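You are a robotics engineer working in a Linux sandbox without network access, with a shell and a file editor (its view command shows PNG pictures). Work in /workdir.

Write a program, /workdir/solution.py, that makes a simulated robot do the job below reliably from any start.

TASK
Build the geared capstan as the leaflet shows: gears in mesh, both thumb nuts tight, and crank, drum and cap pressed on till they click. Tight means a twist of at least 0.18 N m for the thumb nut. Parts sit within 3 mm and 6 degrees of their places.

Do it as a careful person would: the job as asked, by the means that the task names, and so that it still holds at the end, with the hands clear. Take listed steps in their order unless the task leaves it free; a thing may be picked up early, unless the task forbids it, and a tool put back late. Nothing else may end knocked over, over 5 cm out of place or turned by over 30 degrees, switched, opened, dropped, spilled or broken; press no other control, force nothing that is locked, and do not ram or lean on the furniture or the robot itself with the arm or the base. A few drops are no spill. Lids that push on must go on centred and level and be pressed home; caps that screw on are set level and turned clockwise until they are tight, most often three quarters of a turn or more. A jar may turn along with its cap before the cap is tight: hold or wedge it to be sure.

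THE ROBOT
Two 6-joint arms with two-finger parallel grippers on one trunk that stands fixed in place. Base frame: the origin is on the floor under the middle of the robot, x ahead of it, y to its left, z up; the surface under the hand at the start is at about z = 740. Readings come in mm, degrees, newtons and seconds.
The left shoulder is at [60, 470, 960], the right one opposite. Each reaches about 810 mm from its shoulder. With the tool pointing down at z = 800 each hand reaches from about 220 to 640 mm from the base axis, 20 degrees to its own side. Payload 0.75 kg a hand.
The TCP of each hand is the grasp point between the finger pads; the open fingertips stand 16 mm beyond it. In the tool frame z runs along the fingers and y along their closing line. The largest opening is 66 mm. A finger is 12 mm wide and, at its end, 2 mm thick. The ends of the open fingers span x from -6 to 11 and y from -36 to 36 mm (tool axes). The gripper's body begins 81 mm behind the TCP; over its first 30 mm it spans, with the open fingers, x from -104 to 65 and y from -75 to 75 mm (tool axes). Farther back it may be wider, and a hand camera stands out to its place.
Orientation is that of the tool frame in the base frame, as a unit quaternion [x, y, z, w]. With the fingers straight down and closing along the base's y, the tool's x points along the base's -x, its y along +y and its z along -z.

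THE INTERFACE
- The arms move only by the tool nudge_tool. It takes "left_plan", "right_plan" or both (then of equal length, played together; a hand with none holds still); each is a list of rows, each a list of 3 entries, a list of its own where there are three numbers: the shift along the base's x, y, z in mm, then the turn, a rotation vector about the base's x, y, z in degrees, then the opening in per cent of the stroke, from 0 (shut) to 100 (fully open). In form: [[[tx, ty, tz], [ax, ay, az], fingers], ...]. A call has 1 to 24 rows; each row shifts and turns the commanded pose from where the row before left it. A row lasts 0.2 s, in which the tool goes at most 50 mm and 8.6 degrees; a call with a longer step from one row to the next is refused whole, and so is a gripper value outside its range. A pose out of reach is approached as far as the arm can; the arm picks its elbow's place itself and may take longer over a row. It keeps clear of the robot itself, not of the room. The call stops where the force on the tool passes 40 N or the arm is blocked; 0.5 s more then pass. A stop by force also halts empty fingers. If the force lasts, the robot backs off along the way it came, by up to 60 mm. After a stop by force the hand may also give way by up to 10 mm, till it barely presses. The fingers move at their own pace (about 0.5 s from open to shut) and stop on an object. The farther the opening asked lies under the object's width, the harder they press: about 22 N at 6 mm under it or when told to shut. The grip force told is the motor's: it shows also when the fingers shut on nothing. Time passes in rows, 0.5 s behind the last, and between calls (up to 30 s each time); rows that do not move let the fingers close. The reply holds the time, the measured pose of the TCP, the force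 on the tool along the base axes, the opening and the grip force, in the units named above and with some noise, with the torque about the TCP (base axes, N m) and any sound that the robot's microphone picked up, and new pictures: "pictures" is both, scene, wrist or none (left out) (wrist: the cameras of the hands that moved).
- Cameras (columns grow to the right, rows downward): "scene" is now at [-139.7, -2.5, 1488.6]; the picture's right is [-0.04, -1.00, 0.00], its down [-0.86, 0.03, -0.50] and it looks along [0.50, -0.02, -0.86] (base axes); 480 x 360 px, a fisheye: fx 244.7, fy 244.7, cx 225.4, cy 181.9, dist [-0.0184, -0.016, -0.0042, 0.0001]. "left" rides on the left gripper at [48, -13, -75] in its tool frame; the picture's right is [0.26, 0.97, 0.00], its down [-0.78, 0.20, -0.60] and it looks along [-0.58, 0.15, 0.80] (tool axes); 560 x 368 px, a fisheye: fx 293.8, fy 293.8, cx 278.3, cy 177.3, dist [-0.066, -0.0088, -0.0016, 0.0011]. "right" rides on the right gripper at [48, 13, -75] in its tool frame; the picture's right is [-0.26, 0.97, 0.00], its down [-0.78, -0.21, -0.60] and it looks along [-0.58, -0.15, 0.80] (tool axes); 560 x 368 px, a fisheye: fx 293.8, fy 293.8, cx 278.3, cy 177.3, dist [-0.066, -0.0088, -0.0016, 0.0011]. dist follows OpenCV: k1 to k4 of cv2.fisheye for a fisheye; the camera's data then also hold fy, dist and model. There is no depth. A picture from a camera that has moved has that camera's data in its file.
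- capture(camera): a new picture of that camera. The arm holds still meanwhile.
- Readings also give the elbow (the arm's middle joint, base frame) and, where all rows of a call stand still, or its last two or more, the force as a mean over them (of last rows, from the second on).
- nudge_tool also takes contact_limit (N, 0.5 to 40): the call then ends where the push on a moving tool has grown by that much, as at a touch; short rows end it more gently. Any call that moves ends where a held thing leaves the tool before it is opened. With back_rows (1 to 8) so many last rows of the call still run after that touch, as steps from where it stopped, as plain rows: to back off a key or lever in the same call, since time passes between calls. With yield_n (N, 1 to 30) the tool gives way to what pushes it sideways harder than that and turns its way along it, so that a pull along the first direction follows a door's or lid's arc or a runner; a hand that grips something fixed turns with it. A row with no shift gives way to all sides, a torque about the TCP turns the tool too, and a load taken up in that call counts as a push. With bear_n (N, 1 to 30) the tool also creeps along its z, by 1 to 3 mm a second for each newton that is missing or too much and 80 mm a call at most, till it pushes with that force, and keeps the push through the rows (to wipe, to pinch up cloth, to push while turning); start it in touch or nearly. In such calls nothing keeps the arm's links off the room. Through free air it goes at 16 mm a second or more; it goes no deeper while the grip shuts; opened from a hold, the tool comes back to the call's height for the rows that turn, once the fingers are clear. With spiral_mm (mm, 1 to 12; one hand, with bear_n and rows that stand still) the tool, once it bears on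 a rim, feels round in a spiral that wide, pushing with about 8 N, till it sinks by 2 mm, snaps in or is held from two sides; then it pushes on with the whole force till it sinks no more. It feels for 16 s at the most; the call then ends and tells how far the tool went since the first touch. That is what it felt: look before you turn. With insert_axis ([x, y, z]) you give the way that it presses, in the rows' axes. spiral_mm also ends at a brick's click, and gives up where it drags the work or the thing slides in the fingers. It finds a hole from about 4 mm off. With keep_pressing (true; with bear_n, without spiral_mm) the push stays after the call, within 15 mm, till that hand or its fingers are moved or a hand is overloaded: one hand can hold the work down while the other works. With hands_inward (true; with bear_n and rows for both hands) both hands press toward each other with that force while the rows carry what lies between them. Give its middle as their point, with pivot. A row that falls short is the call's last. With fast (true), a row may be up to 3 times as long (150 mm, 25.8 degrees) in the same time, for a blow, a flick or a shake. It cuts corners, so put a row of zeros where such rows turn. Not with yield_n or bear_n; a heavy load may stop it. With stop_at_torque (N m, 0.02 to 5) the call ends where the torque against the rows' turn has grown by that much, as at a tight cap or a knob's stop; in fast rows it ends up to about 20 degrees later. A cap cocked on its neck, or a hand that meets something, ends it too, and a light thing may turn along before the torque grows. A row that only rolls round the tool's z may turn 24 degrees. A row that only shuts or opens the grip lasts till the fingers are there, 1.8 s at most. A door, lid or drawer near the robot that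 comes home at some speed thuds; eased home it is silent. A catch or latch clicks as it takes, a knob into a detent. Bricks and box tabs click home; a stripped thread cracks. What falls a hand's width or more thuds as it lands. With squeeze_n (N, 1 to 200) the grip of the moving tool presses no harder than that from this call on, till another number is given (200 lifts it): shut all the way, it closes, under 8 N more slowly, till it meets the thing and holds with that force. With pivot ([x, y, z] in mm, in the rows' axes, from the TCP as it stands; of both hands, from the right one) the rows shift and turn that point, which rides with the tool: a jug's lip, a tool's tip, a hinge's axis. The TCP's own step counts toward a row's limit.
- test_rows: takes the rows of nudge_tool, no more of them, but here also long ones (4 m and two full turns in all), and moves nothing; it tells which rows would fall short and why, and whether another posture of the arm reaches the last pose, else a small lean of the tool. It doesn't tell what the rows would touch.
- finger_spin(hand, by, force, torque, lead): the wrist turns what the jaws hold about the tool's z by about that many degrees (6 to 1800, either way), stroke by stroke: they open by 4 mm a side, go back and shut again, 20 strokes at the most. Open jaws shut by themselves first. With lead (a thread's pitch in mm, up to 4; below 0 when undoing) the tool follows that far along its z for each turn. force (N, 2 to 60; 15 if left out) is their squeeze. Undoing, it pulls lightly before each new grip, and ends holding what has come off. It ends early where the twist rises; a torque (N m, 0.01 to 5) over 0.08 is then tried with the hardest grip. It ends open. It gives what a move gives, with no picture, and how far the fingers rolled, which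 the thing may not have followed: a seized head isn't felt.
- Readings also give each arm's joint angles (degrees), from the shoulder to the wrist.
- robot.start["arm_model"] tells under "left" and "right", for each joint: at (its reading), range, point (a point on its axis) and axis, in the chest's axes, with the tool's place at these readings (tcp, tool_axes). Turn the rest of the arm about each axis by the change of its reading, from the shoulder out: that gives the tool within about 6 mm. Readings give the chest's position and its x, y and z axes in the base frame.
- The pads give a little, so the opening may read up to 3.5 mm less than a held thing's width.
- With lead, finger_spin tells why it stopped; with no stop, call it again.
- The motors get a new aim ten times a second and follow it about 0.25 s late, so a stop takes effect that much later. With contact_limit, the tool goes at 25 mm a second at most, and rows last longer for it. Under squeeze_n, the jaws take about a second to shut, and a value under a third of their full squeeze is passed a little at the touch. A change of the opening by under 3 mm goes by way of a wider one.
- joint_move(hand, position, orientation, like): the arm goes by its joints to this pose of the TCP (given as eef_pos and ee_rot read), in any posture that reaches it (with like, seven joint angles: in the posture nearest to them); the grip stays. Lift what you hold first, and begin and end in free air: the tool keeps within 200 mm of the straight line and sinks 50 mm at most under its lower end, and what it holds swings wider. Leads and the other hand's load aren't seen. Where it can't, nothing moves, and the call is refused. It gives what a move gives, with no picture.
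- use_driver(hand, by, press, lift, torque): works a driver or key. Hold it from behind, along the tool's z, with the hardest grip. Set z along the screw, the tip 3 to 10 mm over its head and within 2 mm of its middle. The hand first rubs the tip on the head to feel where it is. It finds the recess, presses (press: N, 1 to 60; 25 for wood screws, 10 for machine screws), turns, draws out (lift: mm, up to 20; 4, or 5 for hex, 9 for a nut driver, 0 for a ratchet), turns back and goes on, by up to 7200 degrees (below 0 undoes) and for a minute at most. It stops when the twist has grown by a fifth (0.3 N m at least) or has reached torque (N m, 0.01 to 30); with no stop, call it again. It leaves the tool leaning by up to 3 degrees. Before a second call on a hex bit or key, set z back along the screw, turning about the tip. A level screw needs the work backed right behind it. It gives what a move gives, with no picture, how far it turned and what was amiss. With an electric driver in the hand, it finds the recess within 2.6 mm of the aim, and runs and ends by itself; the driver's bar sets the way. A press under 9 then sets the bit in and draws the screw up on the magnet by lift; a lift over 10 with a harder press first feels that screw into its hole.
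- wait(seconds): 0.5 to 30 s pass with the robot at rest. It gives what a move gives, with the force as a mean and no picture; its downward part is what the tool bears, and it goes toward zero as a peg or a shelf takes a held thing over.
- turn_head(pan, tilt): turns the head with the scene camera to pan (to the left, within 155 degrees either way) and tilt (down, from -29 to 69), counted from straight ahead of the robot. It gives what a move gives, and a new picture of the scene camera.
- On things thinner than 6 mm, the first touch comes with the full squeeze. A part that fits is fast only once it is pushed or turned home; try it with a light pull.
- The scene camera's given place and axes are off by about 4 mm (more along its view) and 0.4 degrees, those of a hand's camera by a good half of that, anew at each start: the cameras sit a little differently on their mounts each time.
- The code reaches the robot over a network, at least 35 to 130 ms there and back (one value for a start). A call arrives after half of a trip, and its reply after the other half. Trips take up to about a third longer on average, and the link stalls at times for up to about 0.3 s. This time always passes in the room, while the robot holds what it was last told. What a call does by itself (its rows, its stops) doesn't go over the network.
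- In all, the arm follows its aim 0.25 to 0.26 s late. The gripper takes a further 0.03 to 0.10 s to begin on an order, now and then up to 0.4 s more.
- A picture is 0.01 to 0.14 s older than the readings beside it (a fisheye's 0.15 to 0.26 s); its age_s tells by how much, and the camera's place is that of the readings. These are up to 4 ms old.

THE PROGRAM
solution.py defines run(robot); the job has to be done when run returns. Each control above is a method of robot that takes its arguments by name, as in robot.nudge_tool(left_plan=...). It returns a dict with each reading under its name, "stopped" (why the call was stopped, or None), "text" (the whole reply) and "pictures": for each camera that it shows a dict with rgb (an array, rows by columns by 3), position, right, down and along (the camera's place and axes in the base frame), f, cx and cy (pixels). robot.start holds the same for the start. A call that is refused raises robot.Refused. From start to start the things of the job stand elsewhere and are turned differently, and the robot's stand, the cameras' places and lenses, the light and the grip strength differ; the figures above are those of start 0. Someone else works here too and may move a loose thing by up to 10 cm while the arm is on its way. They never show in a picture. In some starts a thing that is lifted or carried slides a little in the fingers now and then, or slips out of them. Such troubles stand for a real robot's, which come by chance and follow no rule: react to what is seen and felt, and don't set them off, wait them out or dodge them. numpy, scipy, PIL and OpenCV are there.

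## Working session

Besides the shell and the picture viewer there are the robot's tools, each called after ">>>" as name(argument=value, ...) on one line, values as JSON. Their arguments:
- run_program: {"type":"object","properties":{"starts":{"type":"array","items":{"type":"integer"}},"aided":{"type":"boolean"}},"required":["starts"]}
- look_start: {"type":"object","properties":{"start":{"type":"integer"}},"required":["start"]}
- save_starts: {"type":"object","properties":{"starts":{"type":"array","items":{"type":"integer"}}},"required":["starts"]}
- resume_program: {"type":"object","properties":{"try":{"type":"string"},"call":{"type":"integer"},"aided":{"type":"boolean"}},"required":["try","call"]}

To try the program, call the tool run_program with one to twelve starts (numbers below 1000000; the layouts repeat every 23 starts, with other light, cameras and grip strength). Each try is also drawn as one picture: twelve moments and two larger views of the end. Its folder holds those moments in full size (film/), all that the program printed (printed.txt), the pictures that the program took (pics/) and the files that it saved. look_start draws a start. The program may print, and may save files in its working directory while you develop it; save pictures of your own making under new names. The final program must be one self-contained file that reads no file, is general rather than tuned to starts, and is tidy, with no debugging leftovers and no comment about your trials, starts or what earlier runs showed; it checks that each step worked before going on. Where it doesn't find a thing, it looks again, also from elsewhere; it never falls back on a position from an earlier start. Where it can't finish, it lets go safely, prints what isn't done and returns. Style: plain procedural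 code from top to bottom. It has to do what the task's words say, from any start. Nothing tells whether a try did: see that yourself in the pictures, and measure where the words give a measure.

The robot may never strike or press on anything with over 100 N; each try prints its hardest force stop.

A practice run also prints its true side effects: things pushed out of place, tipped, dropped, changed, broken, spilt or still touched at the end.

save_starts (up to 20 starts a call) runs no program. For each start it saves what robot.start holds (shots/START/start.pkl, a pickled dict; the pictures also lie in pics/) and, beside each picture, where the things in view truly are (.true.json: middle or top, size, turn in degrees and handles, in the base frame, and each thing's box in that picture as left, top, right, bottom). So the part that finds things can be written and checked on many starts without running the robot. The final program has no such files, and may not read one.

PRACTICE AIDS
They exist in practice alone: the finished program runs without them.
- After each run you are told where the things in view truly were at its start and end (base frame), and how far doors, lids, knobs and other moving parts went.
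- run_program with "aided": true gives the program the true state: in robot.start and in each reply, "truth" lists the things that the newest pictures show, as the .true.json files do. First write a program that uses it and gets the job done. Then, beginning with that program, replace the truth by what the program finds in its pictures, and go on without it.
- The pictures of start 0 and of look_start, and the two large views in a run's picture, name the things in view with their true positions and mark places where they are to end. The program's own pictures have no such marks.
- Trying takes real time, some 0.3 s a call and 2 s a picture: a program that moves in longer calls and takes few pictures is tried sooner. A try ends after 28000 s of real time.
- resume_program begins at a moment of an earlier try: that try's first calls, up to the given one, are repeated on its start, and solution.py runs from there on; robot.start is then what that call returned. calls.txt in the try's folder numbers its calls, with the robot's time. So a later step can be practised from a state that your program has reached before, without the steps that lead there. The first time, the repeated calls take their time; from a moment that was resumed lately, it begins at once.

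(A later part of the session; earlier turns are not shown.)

View /workdir/dev/v.png

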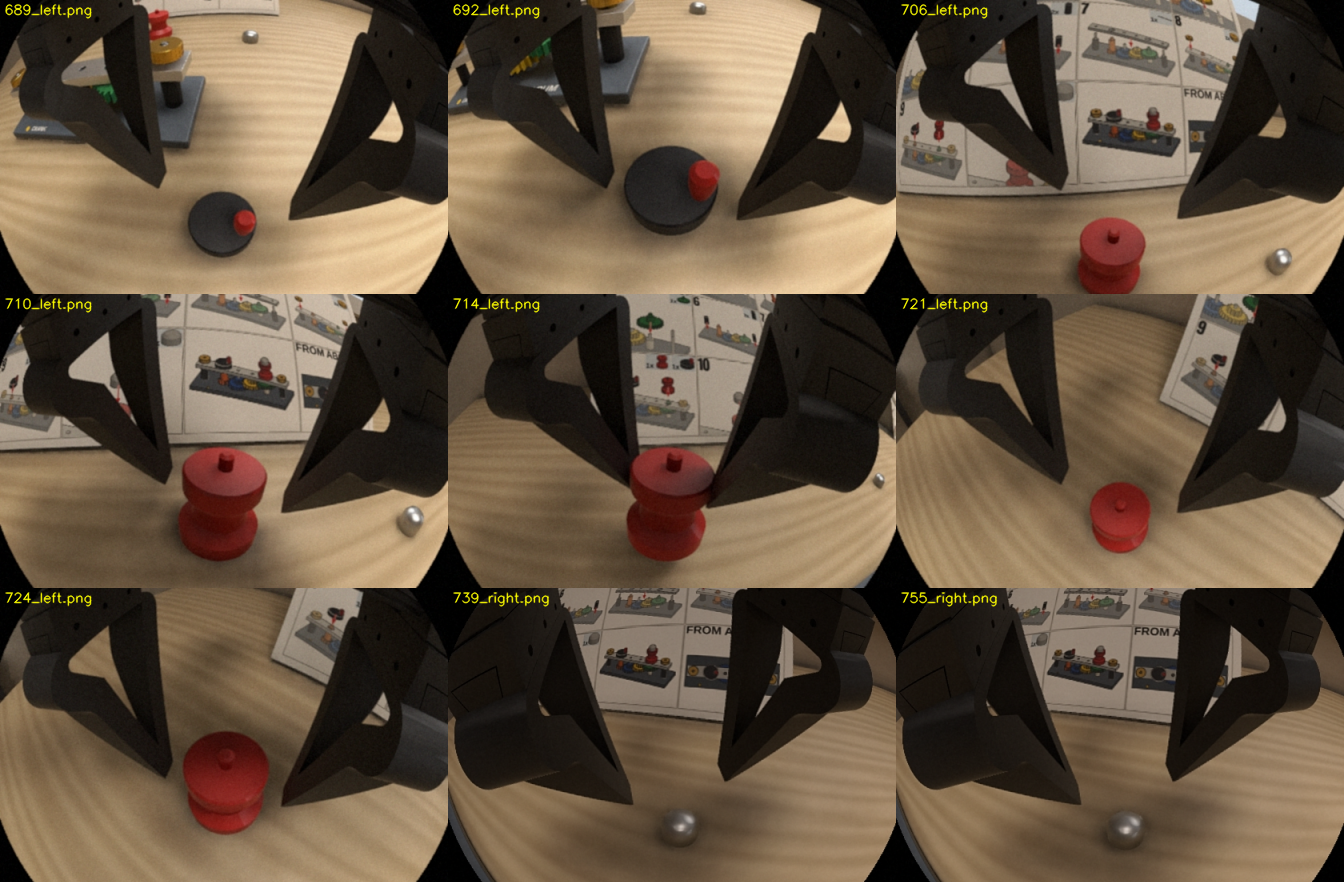

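```bash
cd /workdir && ls && wc -l src/* && cat src/10_head.py src/20_arm.py
```

```text
__pycache__
dev
pics
runs
shots
solution.py
src
start0
  104 src/10_head.py
  224 src/20_arm.py
   97 src/30_shapes.py
  232 src/40_sight.py
   55 src/42_colour.py
  111 src/45_travel.py
   88 src/47_scene.py
  122 src/50_calibrate.py
  163 src/60_measure.py
  176 src/65_survey.py
  242 src/70_handling.py
  108 src/75_plate.py
  219 src/80_build.py
  100 src/90_main.py
 2041 total
"""Builds the geared capstan from its loose parts, in the order of the leaflet.

The left arm builds; the right arm brings over what the left cannot reach.  Things are found and
measured by fitting their outlines to the hand cameras' pictures, and the same fits calibrate
the arms, whose readings are some degrees off.  Lengths are in mm and angles in radians; a pose
is a 4 x 4 matrix in the base frame, and a thing's origin is the middle of its foot.
"""
from itertools import product
from types import SimpleNamespace as Record

import cv2
import numpy as np
from scipy.optimize import least_squares
from scipy.spatial.transform import Rotation

DEG = np.pi / 180
TABLE = 740.0
UP = np.array([0.0, 0.0, 1.0])
X_AXIS, Y_AXIS = np.eye(3)[:2]


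class Trouble(Exception):
    """A step did not work out."""


def lost(part, reason):
    """Keeps only the place where a part was last known to be, and returns the trouble."""
    part.last_place, part.frame, part.seat = part.frame[:3, 3], None, None
    return Trouble(f"the {part.name} {reason}")


# ---------------------------------------------------------------- geometry

def turn(vector):
    """The rotation matrix of a rotation vector."""
    return cv2.Rodrigues(np.asarray(vector, float))[0]


def turn_vector(matrix):
    return Rotation.from_matrix(matrix).as_rotvec()


def pose(position=(0, 0, 0), rotation=np.eye(3)):
    result = np.eye(4)
    result[:3, :3], result[:3, 3] = rotation, position
    return result


def on_table(x, y, yaw=0.0):
    return pose((x, y, TABLE), turn(yaw * UP))


def inverse(frame):
    return pose(-frame[:3, :3].T @ frame[:3, 3], frame[:3, :3].T)


def carry(frame, points):
    """Points given in a frame, in the frame's parent."""
    return np.asarray(points, float) @ frame[:3, :3].T + frame[:3, 3]


def nudged(frame, step):
    """The frame shifted by step[:3] and turned about its origin by step[3:]."""
    return pose(frame[:3, 3] + step[:3], turn(step[3:6]) @ frame[:3, :3])


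def raised(frame, height):
    return pose(frame[:3, 3] + height * UP, frame[:3, :3])


def step_between(start, end):
    return np.r_[end[:3, 3] - start[:3, 3], turn_vector(end[:3, :3] @ start[:3, :3].T)]


def yaw_of(frame):
    return np.arctan2(frame[1, 0], frame[0, 0])


def tilt_of(frame):
    return np.arccos(np.clip(frame[2, 2], -1, 1))


def wrapped(angle, period=2 * np.pi):
    return (angle + period / 2) % period - period / 2


def length(vectors):
    return np.linalg.norm(vectors, axis=-1)


def unit(vectors):
    return vectors / (length(vectors)[..., None] + 1e-12)


def outward(angles):
    """Level unit vectors at these angles."""
    angles = np.asarray(angles, float)
    return np.stack([np.cos(angles), np.sin(angles), np.zeros_like(angles)], -1)


def tool_axes(yaw, lean=0.0):
    """Fingers down, the camera behind them looking along yaw, the tips leaning ahead."""
    return turn(yaw * UP) @ turn((np.pi - lean) * Y_AXIS)


# ---------------------------------------------------------------- the arms

UPPER_ARM, FOREARM, HAND = 305.85, 300.0, 199.8
FULL_OPENING = 66.0
# The wrist's pitch is kept well off zero, where its other two joints would flip over.
JOINT_LOW = np.array([-172, -85, -5, -60, 14, -170]) * DEG
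JOINT_HIGH = np.array([172, 80.2, 160, 60, 122, 170]) * DEG
STIFFNESS = np.array([43, 265, 227, 10, 37, 10]) * 1000.0  # N mm for each radian of lag
# An arm's errors: six joint offsets, the sag of shoulder, elbow and wrist, a shift of its base.
ERROR_MEAN = np.r_[np.zeros(6), 0.7 * DEG, 0, 0, 0, 0, 0]
ERROR_SPREAD = np.r_[np.array([2, 2, 2, 3.5, 3, 3, 0.4, 0.5, 0.3]) * DEG, 5, 5, 6]


def new_arm(name, start):
    side = 1 if name == "left" else -1
    model = start["arm_model"][name]
    camera_axes = np.array([[0.2561 * side, -0.776, -0.5764],
                            [0.9666, 0.2056 * side, 0.1526 * side],
                            [0.0, -0.5962, 0.8028]])
    arm = Record(name=name, side=side, error=ERROR_MEAN.copy(), held=None, grip=None,
                 shoulder=np.round(np.add(model["point"][1], start["chest position"]), -1),
                 mount=pose((47.8, -12.8 * side, -74.8),
                            Rotation.from_matrix(camera_axes).as_matrix()),
                 mounts=[], opening=FULL_OPENING)
    arm.mount_as_built = arm.mount
    read_arm(arm, start)
    arm.lag = 0.3 * droop(arm.joints)
    return arm


def read_arm(arm, reply):
    reading = pose(reply[arm.name + "_eef_pos"],
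                   Rotation.from_quat(reply[arm.name + "_ee_rot"]).as_matrix())
    arm.joints = joints_for(arm, reading)
    arm.width = reply[arm.name + "_width"]
    if arm.held:
        arm.held.frame = true_tool(arm) @ arm.grip


def chain(arm, joints):
    """The tool's pose, and a point and the axis of each joint."""
    rotation, axes, frames = np.eye(3), [], []
    for angle, axis in zip(joints, (UP, Y_AXIS, Y_AXIS, UP, Y_AXIS, UP)):
        axes.append(rotation @ axis)
        rotation = rotation @ turn(angle * axis)
        frames.append(rotation)
    elbow = arm.shoulder + UPPER_ARM * frames[1][:, 2]
    wrist = elbow + FOREARM * frames[2][:, 2]
    points = np.array([arm.shoulder, arm.shoulder, elbow, wrist, wrist, wrist])
    return pose(wrist + HAND * rotation[:, 2], rotation), points, np.array(axes)


def joints_for(arm, tool):
    """Joint angles, elbow up, for a tool pose; the arm is stretched if that is too far."""
    wrist = tool[:3, 3] - HAND * tool[:3, 2] - arm.shoulder
    cosine = (wrist @ wrist - UPPER_ARM ** 2 - FOREARM ** 2) / (2 * UPPER_ARM * FOREARM)
    bend = np.arccos(np.clip(cosine, -1, 1))
    waist = np.arctan2(wrist[1], wrist[0])
    lift = (np.arctan2(length(wrist[:2]), wrist[2])
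            - np.arctan2(FOREARM * np.sin(bend), UPPER_ARM + FOREARM * cosine))
    rest = (turn(waist * UP) @ turn((lift + bend) * Y_AXIS)).T @ tool[:3, :3]
    twist = wrapped(np.arctan2(rest[1, 2], rest[0, 2]), np.pi)
    rest = turn(-twist * UP) @ rest
    return np.array([waist, lift, bend, twist, np.arctan2(rest[0, 2], rest[2, 2]),
                     np.arctan2(rest[1, 0], rest[1, 1])])


def offset_terms(joints):
    """How each joint's true angle depends on the first nine errors."""
    upper = np.sin(joints[1])
    fore = np.sin(joints[1] + joints[2])
    hand = np.sin(joints[1] + joints[2] + joints[4])
    terms = np.eye(6, 9)
    terms[1, 6], terms[2, 7], terms[4, 8] = 0.7 * upper + 0.4 * fore, fore, hand
    return terms


def true_tool(arm, joints=None):
    """Where the tool truly is at these joint readings."""
    joints = arm.joints if joints is None else joints
    tool = chain(arm, joints + offset_terms(joints) @ arm.error[:9])[0]
    tool[:3, 3] += arm.error[9:]
    return tool


def readings_for(arm, tool):
    """The joint readings at which the tool truly has this pose."""
    joints = joints_for(arm, pose(tool[:3, 3] - arm.error[9:], tool[:3, :3]))
    return joints - offset_terms(joints - arm.error[:6]) @ arm.error[:9]


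def reaches(arm, tool, least_bend=18 * DEG):
    joints = readings_for(arm, tool)
    return (np.all(joints > JOINT_LOW) and np.all(joints < JOINT_HIGH)
            and min(joints[2], joints[2] + arm.error[2]) > least_bend)


def joint_effects(points, axes, about):
    """Shift of a point on the tool, and the tool's turn, for each joint's turn."""
    return np.vstack([np.cross(axes, about - points).T, axes.T])


def droop(joints):
    """How far gravity pulls each joint from its command."""
    upper, fore, hand = np.sin(np.cumsum(joints[[1, 2, 4]]))
    return np.array([0, 1.05 * upper + 0.6 * fore, 0.6 * fore, 0, 0.3 * hand, 0]) * DEG


def friction_band(joints):
    """How far each joint's command must lead before the joint follows."""
    return np.array([0.3, 0.32, 0.28, 0.16, 0.2, 0.36]) * DEG + np.abs(droop(joints)) / 3


# ---------------------------------------------------------------- motion

def call(job, control, **arguments):
    """Uses one of the robot's controls and takes in its readings."""
    try:
        reply = getattr(job.robot, control)(**arguments)
    except job.robot.Refused as refusal:
        raise Trouble(f"the robot refused {control}: {refusal}") from refusal
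    if "clock" in reply:
        for arm in job.arms:
            read_arm(arm, reply)
    job.sounds += [sound for sound in ("snap", "pop") if sound in reply.get("heard", "")]
    job.log(control, arguments, reply)
    return reply


def row(arm, step=np.zeros(6)):
    return [step[:3].tolist(), (step[3:] / DEG).tolist(), 100 * arm.opening / FULL_OPENING]


def play(job, arm, rows, **options):
    """Plays the rows, in as many calls as they need, up to a stop."""
    for first in range(0, len(rows), 24):
        reply = call(job, "nudge_tool", **{arm.name + "_plan": rows[first:first + 24]}, **options)
        if reply["stopped"]:
            break
    return reply


def steer(job, arm, path, touching=False, push=np.zeros(6), **options):
    """Moves through a list of joint readings, leading each joint by its friction and the push.

    The lag is how far the command is ahead of the joints.  In free air, most of what they miss
    is put down to the model and made up for from then on; in touch, it is what presses.
    """
    last, lag, rows = arm.joints, arm.lag, []
    command = chain(arm, last + lag - droop(last))[0]
    for joints in path:
        band = friction_band(joints)
        lag = np.clip(lag + (joints - last) * band / (0.03 * DEG), -band, band)
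        lag = np.where(push > 0, band + push, lag)
        aim = chain(arm, joints + lag - droop(joints))[0]
        step = step_between(command, aim)
        share = max(length(step[:3]) / 45, length(step[3:]) / (8.4 * DEG))
        count = int(share / (3 if options.get("fast") else 1)) + 1
        rows += [row(arm, step / count)] * count
        command, last = aim, joints
    reply = play(job, arm, rows, **options)
    arm.lag = lag + (last - arm.joints) * (1 if touching else 0.3)
    if reply["stopped"]:
        arm.lag = np.zeros(6)
    if arm.held and arm.width < GRIPS[arm.held.name][0] - 8:
        part, arm.held = arm.held, None
        raise lost(part, "has slipped out of the fingers")
    if reply["stopped"] and not touching:
        raise Trouble(f"the {arm.name} arm was stopped: {reply['stopped']}")
    return reply


def line(arm, start, end, stride):
    """Joint readings along a straight line between two true poses."""
    step = step_between(start, end)
    count = int(max(length(step[:3]) / stride, length(step[3:]) / (7.5 * DEG))) + 1
    return [readings_for(arm, nudged(start, step * (index + 1) / count)) for index in range(count)]


def move(job, arm, goal, stride=25, **options):
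    return steer(job, arm, line(arm, true_tool(arm), goal, stride), **options)


def settle(job, arm, goal, point=(0, 0, 0), within=(1, 1, 0.9), tries=4):
    """Works a point of the tool to its place in the goal, within (aside, up, degrees)."""
    for _ in range(tries):
        tool = true_tool(arm)
        miss = np.r_[carry(goal, point) - carry(tool, point), step_between(tool, goal)[3:]]
        if (length(miss[:2]) < within[0] and abs(miss[2]) < within[1]
                and length(miss[3:]) < within[2] * DEG):
            return True
        _, points, axes = chain(arm, arm.joints + arm.error[:6])
        effects = joint_effects(points, axes, carry(tool, point))
        weights = np.r_[np.array([1, 1, 0.5]) / 0.3, np.full(3, 2 / (within[2] * DEG))]
        step = np.linalg.solve(effects, miss)
        free = np.abs(step) > np.r_[0.02, 0.02, 0.04, np.full(3, 0.4 * within[2])] * DEG
        step = np.zeros(6)
        step[free] = np.linalg.lstsq(effects[:, free] * weights[:, None], miss * weights)[0]
        steer(job, arm, [arm.joints + step])
    return False


def bear(job, arm, goal, force, aside=(0, 0), rock=0.0, twist=0.0):
    """Presses down at a pose by shoulder and elbow alone, which keeps the hand upright.

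    The wrist shifts the fingertips aside, and rocks and twists them so that nothing sticks.
    """
    tool, points, axes = chain(arm, arm.joints + arm.error[:6])
    effects = joint_effects(points, axes, carry(tool, [0, 0, 25]))
    joints = readings_for(arm, goal)
    joints[3:5] += np.linalg.solve(effects[:2, 3:5], aside)
    phases = np.linspace(0, 2 * np.pi, 11 if rock or twist else 3)[1:]
    path = np.tile(joints, (len(phases), 1))
    path[:, 4] += rock / length(effects[:2, 4]) * np.sin(2 * phases)
    path[:, 5] += twist * np.sin(phases)
    push = -force * effects[2] / STIFFNESS * [0, 1, 1, 0, 0, 0]
    return steer(job, arm, path, touching=True, push=push)


def set_opening(job, arm, opening, **options):
    arm.opening = float(np.clip(opening, 0, FULL_OPENING))
    return play(job, arm, [row(arm)] * 2, **options)
```

```bash
cd /workdir && cat src/30_shapes.py src/40_sight.py src/42_colour.py
```

```text
# ---------------------------------------------------------------- shapes

def solid(rings, rim=False, boxy=False):
    """A solid from its level outlines, foot first; with rim, its top stands out from its side.

    Its columns (middle, half sides, rounding, top) stand for it when clearance is reckoned.
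    """
    fine, columns = [rings[0]], []
    for low, high in zip(rings, rings[1:]):
        count = int(np.ceil((high[0, 2] - low[0, 2]) / 1.5))
        fine += list(np.linspace(low, high, max(count, 1) + 1)[1:])
        both = np.vstack([low, high])[:, :2]
        half = np.ptp(both, axis=0) / 2
        if count:
            columns.append([*(both.min(axis=0) + half), *(half * boxy), half.max() * (not boxy),
                            high[0, 2]])
    rings = np.array(fine)
    ahead = np.roll(rings, -1, axis=1)
    return Record(rings=rings, ahead=ahead, middles=(rings[:-1] + ahead[1:]) / 2, rim=rim,
                  normals=np.cross(ahead[1:] - rings[:-1], rings[1:] - ahead[:-1]), columns=columns)


def turned(*profile, at=(0, 0), rim=False):
    """A round solid from (radius, height) or, for a gear's rim, (radius, height, teeth)."""
    toothed = any(len(level) > 2 for level in profile)
    sides = 192 if toothed else 48 if profile[0][0] > 5 else 24
    angles = np.arange(sides) * 2 * np.pi / sides
    rings = []
    for radius, height, *teeth in profile:
        cut = np.zeros(sides)
        if teeth:
            pitch = 2 * np.pi / teeth[0]
            cut = np.interp(np.abs(wrapped(angles, pitch)) / pitch, *TOOTH)
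        rings.append(outward(angles) * (radius - cut)[:, None] + [*at, height])
    return solid(rings, rim)


def hole(radius, height, y=0):
    return turned((radius, height), at=(0, y), rim=True)


def block(*profile, slant=0, rim=False):
    """A solid from rectangles (half x, half y, height), which may move along x with height."""
    corners = np.array([[1, -1, 0], [1, 1, 0], [-1, 1, 0], [-1, -1, 0], [1, -1, 0]])
    square = np.vstack([np.linspace(start, end, count, endpoint=False)
                        for start, end, count in zip(corners, corners[1:], (80, 24, 80, 24))])
    return solid([square * [half_x, half_y, 0] + [slant * height, 0, height]
                  for half_x, half_y, height in profile], rim, True)


def silhouette(shape, eye):
    """Middles and vectors of the edges that part a shape's front from its back."""
    middles, vectors = [], []
    for piece in shape:
        facing = (np.sum((eye - piece.middles) * piece.normals, axis=-1) > 0).astype(int)
        top = np.full(piece.rings.shape[1], int(eye[2] > piece.rings[-1, 0, 2]))
        level = np.diff(np.vstack([0 * top, facing, top]), axis=0)
        if piece.rim:
            level[-1] = top
        upright = np.roll(facing, 1, axis=1) - facing
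        for sense, start, end in ((level, piece.rings, piece.ahead),
                                  (upright, piece.rings[:-1], piece.rings[1:])):
            edge = sense != 0
            middles.append((start[edge] + end[edge]) / 2)
            vectors.append((end[edge] - start[edge]) * sense[edge][:, None])
    return np.vstack(middles), np.vstack(vectors)


TOOTH = (0.1, 0.3), (0, 4.1)
PLATE_TOP = 12.0
PINS = {100: 69.5, 54: 47.3, 18: 52.3, -18: 52.3, -54: 47.3, -100: 69.5}
WHEEL = (25.6, 0, 24), (25.6, 8.5, 24)
DOUBLE_GEAR = [turned(*WHEEL, (13.6, 8.5, 12), (13.6, 20.5, 12)), hole(2.95, 20.5)]
SHAPES = {
    "bedplate": [block((42, 120, 3.4), (42, 120, 10.2), (40.2, 118.2, PLATE_TOP))] + [
        turned((2.85, PLATE_TOP), (2.85, top - 1), (2.2, top), at=(0, y))
        for y, top in PINS.items()],
    "leaflet": [block(*((97 - 0.362 * z, 210, z) for z in np.linspace(0, 265, 14)), slant=0.14)],
    "short spacer": [turned((7.4, 0), (7.4, 11), rim=True), hole(2.95, 11)],
    "long spacer": [turned((7.4, 0), (7.4, 22), rim=True), hole(2.95, 22)],
    "pinion": [turned((13.6, 0, 12), (13.6, 8.7, 12), (7.8, 8.7), (7.8, 43.5), (3.8, 43.5),
                      (3.8, 51.8), (2.8, 52.8))],
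    "blue gear": DOUBLE_GEAR,
    "yellow gear": DOUBLE_GEAR,
    "output gear": [turned(*WHEEL, (7.8, 8.5), (7.8, 21.3), (3.8, 21.3), (3.8, 29.8), (2.8, 30.8))],
    "pillar": [turned((7.8, 0), (7.8, 33.7)), hole(2.95, 33.7)],
    "bridge bar": [block((15, 116, 0), (15, 116, 8.8), rim=True)] + [
        hole(8.6 if abs(y) == 54 else 3.55, 8.8, y) for y in PINS],
    "thumb nut": [turned((9.3, 0), (12.9, 3.6), (12.9, 13.8)), hole(2.95, 13.8)],
    "crank": [turned((19.8, 0), (19.8, 11.4)),
              turned((4, 11.4), (5.7, 26.4), (3.7, 29), at=(12.8, 0))],
    "drum": [turned((18.9, 0), (18.9, 9), (11.3, 14), (11.3, 25), (16.85, 29.7), (16.85, 38),
                    (2.95, 38), (2.95, 45), (2.2, 46))],
    "cap": [turned((11, 0), (11, 10), (10.2, 11.6), (7.8, 13.9), (4.4, 15.3), (1, 15.8))],
}


# ---------------------------------------------------------------- pictures

# A finger in the tool frame, y counted from its pad: convex pieces, and edges that stand out.
FINGER = [np.array(corners) for corners in (
    [[7, 0, 16], [-1.7, 0, 16], [8.2, 2.3, 16], [-1.7, 2.3, 16], [20.3, 28.3, -44.3],
     [8, 2, -39.3], [-26, 6.9, -51.3], [-26, 28, -51.3], [17, 5, -49.3]],
    [[x, y, z] for y in (8.4, 23) for x, z in ((24.8, -61.7), (29.6, -59.7), (31.6, -54.9),
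                                                (29.6, -50.1), (24.8, -48.1), (8, -44.3))],
    [[-26, 6.9, -51.3], [-26, 28, -51.3], [26.2, 8.4, -59.3], [26.2, 23, -59.3],
     [26.2, 8.4, -84], [26.2, 23, -84], [-26, 26.7, -74.3], [-26, 23, -74.3]])]
FINGER_EDGES = [((6.37, 0.27, 16.15), (-1.73, 0.18, 16.0), 0.2, 0.8),
                ((-1.73, 0.18, 16.0), (-26.04, 6.93, -51.3), 0.05, 0.8),
                ((20.26, 28.27, -44.3), (8.2, 2.29, 15.7), 0.5, 0.9)]


def new_view(picture, frame):
    """A picture from a camera with this pose; blind marks the pixels that show nothing."""
    image = cv2.GaussianBlur(picture["rgb"].astype(np.float32), (0, 0), 0.7)
    middle = np.array([picture["cx"], picture["cy"]])
    rows, columns = np.indices(image.shape[:2])
    blind = np.hypot(columns - middle[0], rows - middle[1]) > 0.95 * picture["f"]
    blind[:3] = blind[-3:] = blind[:, :3] = blind[:, -3:] = True
    return Record(image=image, frame=frame, focal=picture["f"], middle=middle, blind=blind,
                  bending=np.r_[picture["dist"][::-1], 1])


def hand_view(arm, picture):
    view = new_view(picture, true_tool(arm) @ arm.mount)
    view.arm, view.joints, view.rim = arm, arm.joints, view.blind
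    view.gap = max(arm.width, 0)
    mask_fingers(view)
    return view


def mask_fingers(view):
    mask = np.zeros(view.rim.shape, np.uint8)
    for piece, side in product(FINGER, (-1, 1)):
        points = carry(inverse(view.arm.mount), (piece + [0, view.gap / 2, 0]) * [1, side, 1])
        points[:, 2] = np.maximum(points[:, 2], 0.5)
        flat = (points[:, :2] / points[:, 2:]).astype(np.float32)
        hull = points[cv2.convexHull(flat, returnPoints=False)[:, 0]]
        border = np.linspace(hull, np.roll(hull, -1, axis=0), 8, endpoint=False, axis=1)
        fill(mask, through_lens(view, border.reshape(-1, 3)), 1)
    view.blind = view.rim | (cv2.dilate(mask, np.ones((7, 7), np.uint8)) > 0)


def through_lens(view, points):
    off_axis = np.hypot(points[..., 0], points[..., 1]) + 1e-9
    angle = np.arctan2(off_axis, points[..., 2])
    bent = np.polyval(view.bending, np.minimum(angle, 1.3) ** 2) * angle
    return points[..., :2] * (view.focal * bent / off_axis)[..., None] + view.middle


def project(view, points):
    return through_lens(view, (points - view.frame[:3, 3]) @ view.frame[:3, :3])


def at_height(view, pixels, height):
    """Where the rays of these pixels meet a level plane; far off if they do not."""
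    flat = (np.asarray(pixels, float) - view.middle) / view.focal
    angle = bent = length(flat)
    for _ in range(6):
        angle = bent / np.polyval(view.bending, np.minimum(angle, 1.3) ** 2)
    rays = np.concatenate([unit(flat) * np.sin(angle)[..., None], np.cos(angle)[..., None]], -1)
    rays = rays @ view.frame[:3, :3].T
    eye = view.frame[:3, 3]
    return eye + rays * ((height - eye[2]) / np.minimum(rays[..., 2:], -1e-3))


def fill(canvas, pixels, value):
    cv2.fillPoly(canvas, [np.round(pixels * 8).astype(np.int32)], value, cv2.LINE_8, 3)


def pick(layer, pixels):
    """A layer's values at the nearest pixels."""
    columns, rows = np.moveaxis(np.round(pixels).astype(int), -1, 0)
    return layer[np.clip(rows, 0, layer.shape[0] - 1), np.clip(columns, 0, layer.shape[1] - 1)]


def height_map(view, things):
    """For each pixel, the height at which its ray first meets one of the things."""
    rings = []
    for thing in things:
        for piece in SHAPES[thing.name]:
            points = carry(thing.frame, piece.rings)
            rings += zip(points[..., 2].mean(axis=1), project(view, points))
    heights = np.full(view.blind.shape, -np.inf, np.float32)
    for height, pixels in sorted(rings, key=lambda ring: ring[0]):
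        if height < view.frame[2, 3]:
            fill(heights, pixels, height)
    return heights


def edge_pixels(view, points, vectors):
    """Pixels, outward normals and lengths of edges in the picture."""
    pixels = project(view, points)
    along = (project(view, points + 0.1 * vectors) - pixels) * 10
    return pixels, unit(along[:, ::-1] * [-1, 1]), length(along)


def seen_from(view, frame):
    return Record(**{**vars(view), "frame": frame})


def outline(view, thing, cover=None):
    """The thing's edges that show, in its own frame; cover is the height map of the others."""
    local = seen_from(view, inverse(thing.frame) @ view.frame)
    points, vectors = silhouette(SHAPES[thing.name], local.frame[:3, 3])
    pixels, normals, lengths = edge_pixels(local, points, vectors)
    own = height_map(local, [Record(name=thing.name, frame=pose())])
    free = (lengths > 0.05) & (pick(own, pixels + 2 * normals) < points[:, 2] + 0.5)
    if cover is not None:
        free &= (np.maximum(pick(cover, pixels + 2 * normals), pick(cover, pixels - 2 * normals))
                 < carry(thing.frame, points)[:, 2] + 1.5)
    return points[free], vectors[free]


def finger_outline(gap):
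    points, vectors = [], []
    for (start, end, first, last), side in product(FINGER_EDGES, (-1, 1)):
        start, end = (np.array([start, end]) + [0, gap / 2, 0]) * [1, side, 1]
        count = int(length(end - start) * (last - first) / 1.5)
        points.append(start + np.linspace(first, last, count)[:, None] * (end - start))
        vectors.append(np.tile(1.5 * side * unit(end - start), (count, 1)))
    return np.vstack(points), np.vstack(vectors)


# ---------------------------------------------------------------- fitting outlines

def find_edges(view, pixels, normals, window, contrast=None):
    """How far along each normal the clearest edge lies, and how clear it is from 0 to 1."""
    steps = np.arange(-window - 1.5, window + 1.6, 0.5)
    colours = 0
    for aside in (-0.7, 0.7):
        start = pixels + aside * normals[:, ::-1] * [-1, 1]
        where = (start[:, None] + normals[:, None] * steps[:, None]).astype(np.float32)
        colours = colours + cv2.remap(view.image, where, None, cv2.INTER_LINEAR,
                                      borderMode=cv2.BORDER_REPLICATE) / 2
    slopes = (colours[:, 4:] - colours[:, :-4]) / 2
    slopes = length(slopes) if contrast is None else slopes @ contrast
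    before, here, after = slopes[:, :-2], slopes[:, 1:-1], slopes[:, 2:]
    offsets = steps[3:-3] + 0.25 * (before - after) / np.minimum(before - 2 * here + after, -1e-6)
    clearness = np.clip(1 - 4 / np.maximum(here, 1e-6), 0, 1) * (here >= np.maximum(before, after))
    merit = clearness * here / (1 + (steps[3:-3] / window) ** 2)
    best = np.arange(len(pixels)), merit.argmax(axis=1)
    return np.where(clearness[best] > 0, offsets[best], 0), clearness[best]


def pixel_effects(view, points, normals, origin):
    """How each edge moves along its normal as the thing shifts, and turns about the origin."""
    pixels = project(view, points)
    shifts = np.stack([np.sum((project(view, points + 0.01 * axis) - pixels) * normals, 1) * 100
                       for axis in np.eye(3)], 1)
    return np.hstack([shifts, np.cross(points - origin, shifts)])


def fit_edges(view, frame, edges_at, expected, covariance, windows, blind, contrast=None):
    """Draws a frame's edges onto those of the picture, with a prior about the expected frame.

    A seventh unknown is how much the picture swells the outline.  The result tells the frame,
    the share of the edges in sight that was found (also in the worse of the frame's two level
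    directions), their length, and the picture's evidence.
    """
    prior = np.diag(np.r_[np.zeros(6), 1 / 0.25 ** 2])
    prior[:6, :6] = np.linalg.inv(covariance)
    swell = 0.0
    for window in windows:
        points, vectors = edges_at(frame)
        pixels, normals, lengths = edge_pixels(seen_from(view, inverse(frame) @ view.frame),
                                               points, vectors)
        free = ~(pick(blind, pixels + 2 * normals) | pick(blind, pixels - 2 * normals))
        if free.sum() < 6:
            return Record(frame=frame, found=0.0, least_found=0.0, extent=0.0)
        points, pixels, normals, lengths = points[free], pixels[free], normals[free], lengths[free]
        offsets, clearness = find_edges(view, pixels, normals, window, contrast)
        seen = pixels + offsets[:, None] * normals
        worth = clearness * ~pick(blind, seen) * np.minimum(lengths, 6) / 6 / 0.35 ** 2
        for tolerance in np.maximum(np.array([0.5, 0.3, 0.2, 0.2]) * window, 0.5):
            spots = carry(frame, points)
            misses = np.sum((seen - project(view, spots)) * normals, 1) - swell
            effects = np.c_[pixel_effects(view, spots, normals, frame[:3, 3]), np.ones(len(seen))]
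            weighted = effects.T * worth / (1 + (misses / tolerance) ** 2) ** 2
            evidence, pull = weighted @ effects, weighted @ misses
            step = np.linalg.solve(evidence + prior,
                                   pull - prior @ np.r_[step_between(expected, frame), swell])
            frame, swell = nudged(frame, step), swell + step[6]
    hits = (np.abs(misses) < 0.9) & (clearness > 0.2)
    facing = lengths[:, None] * unit(effects[:, :3] @ frame[:3, :2]) ** 2
    return Record(frame=frame, found=np.average(hits, weights=lengths), extent=lengths.sum(),
                  least_found=np.min(hits @ facing / (facing.sum(axis=0) + 5)),
                  evidence=evidence[:6, :6])


def edge_layers(view, blur):
    """For eight directions, how much each pixel looks like an edge with that normal."""
    image = cv2.GaussianBlur(view.image, (0, 0), blur)
    right, down = (cv2.Sobel(image, cv2.CV_32F, *order, scale=(1 + blur) / 12)
                   for order in ((1, 0), (0, 1)))
    whole = np.sum(right ** 2 + down ** 2, -1)
    layers = []
    for across, up, _ in outward(np.arange(8) * np.pi / 8):
        part = np.sum((float(across) * right + float(up) * down) ** 2, -1)
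        layers.append((part / (whole + 1e-3)) ** 3 * part / (part + 60))
    layers = np.stack(layers, -1)
    layers[view.blind] = 0.25
    return layers


def level_shifts(reach, stride):
    ticks = np.arange(-(reach // stride), reach // stride + 1) * stride
    return np.array([(x, y, 0) for x in ticks for y in ticks if np.hypot(x, y) <= reach])


def search(view, thing, layers, reach, stride, turns=(0,), cover=None):
    """The score and pose of the thing, shifted and turned so that it meets the most edges."""
    shifts, best = level_shifts(reach, stride), (-1, thing.frame)
    for angle in turns:
        frame = nudged(thing.frame, np.r_[0, 0, 0, angle * UP])
        points, vectors = outline(view, Record(name=thing.name, frame=frame), cover)
        if len(points) < 6:
            continue
        points = carry(frame, points)
        _, normals, lengths = edge_pixels(view, points, vectors @ frame[:3, :3].T)
        chosen = np.searchsorted(np.cumsum(lengths), np.linspace(0, lengths.sum(), 82)[1:-1])
        heading = np.round(np.arctan2(*normals[chosen].T[::-1]) * 8 / np.pi).astype(int) % 8
        values = pick(layers, project(view, points[chosen] + shifts[:, None]))
        scores = values[:, np.arange(len(chosen)), heading].mean(axis=1)
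        if scores.max() > best[0]:
            best = scores.max(), nudged(frame, np.r_[shifts[scores.argmax()], 0, 0, 0])
    return best


# ---------------------------------------------------------------- colours

HIDDEN, WOOD, DARK, PALE, BLUE, GREEN, YELLOW, ORANGE, RED = range(9)
# Hues against the wood: the colour, its range of angles and its least strength.
HUES = [(BLUE, 100, 170, 0.5), (GREEN, 170, 230, 0.3), (YELLOW, 230, 293, 0.25),
        (ORANGE, 293, 335, 0.35), (RED, 335, 390, 0.35)]


def tints(image):
    """Brightness, redness and blueness, as logarithms."""
    red, green, blue = np.moveaxis(np.log(image + 6), -1, 0)
    return np.stack([(red + green + blue) / 3, red - green, blue - green], -1)


def against_wood(view, table):
    """Each pixel's tints less those of the wood around it."""
    tint = tints(view.image)
    off = tint - np.median(tint[table], axis=0)
    wood = table & (length(off[..., 1:]) < 0.1) & (off[..., 0] > -0.9)
    for blur in (0.035 * view.focal, 0.018 * view.focal):
        small = cv2.resize(np.dstack([tint, np.ones(wood.shape)]) * wood[..., None], None,
                           fx=0.25, fy=0.25, interpolation=cv2.INTER_AREA)
        near, far = (cv2.GaussianBlur(small, (0, 0), width) for width in (blur, 6 * blur))
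        sums = cv2.resize(near + far / 100, wood.shape[::-1])
        off = tint - sums[..., :3] / (sums[..., 3:] + 1e-9)
        wood = table & (length(off[..., 1:]) < 0.08) & (np.abs(off[..., 0]) < 0.3)
    return off


def colours_of(view, table):
    """Sorts the pixels that show the table, or a thing before it, by colour."""
    if table.sum() < 500:
        return np.full(table.shape, HIDDEN)
    light, red, blue = np.moveaxis(against_wood(view, table), -1, 0)
    colours = np.where((blue - red > 0.14) | (light > 0.28), PALE, WOOD)
    colours[light < -0.7] = DARK
    hue, strength = (np.arctan2(blue, red) / DEG - 30) % 360 + 30, np.hypot(red, blue)
    for colour, low, high, least in HUES:
        colours[(hue > low) & (hue <= high) & (strength > least)] = colour
    return np.where(table, colours, HIDDEN)


def grown(mask, steps):
    """A mask made wider by so many pixels, or narrower if that is below zero."""
    disc = cv2.getStructuringElement(cv2.MORPH_ELLIPSE, (2 * abs(steps) + 1,) * 2)
    return (cv2.dilate if steps > 0 else cv2.erode)(mask.astype(np.uint8), disc) > 0


def patches(mask, least):
    """The rows and columns of each connected patch of at least so many pixels."""
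    count, numbers, stats, _ = cv2.connectedComponentsWithStats(mask.astype(np.uint8))
    return [np.nonzero(numbers == number) for number in range(1, count)
            if stats[number, cv2.CC_STAT_AREA] >= least]
```

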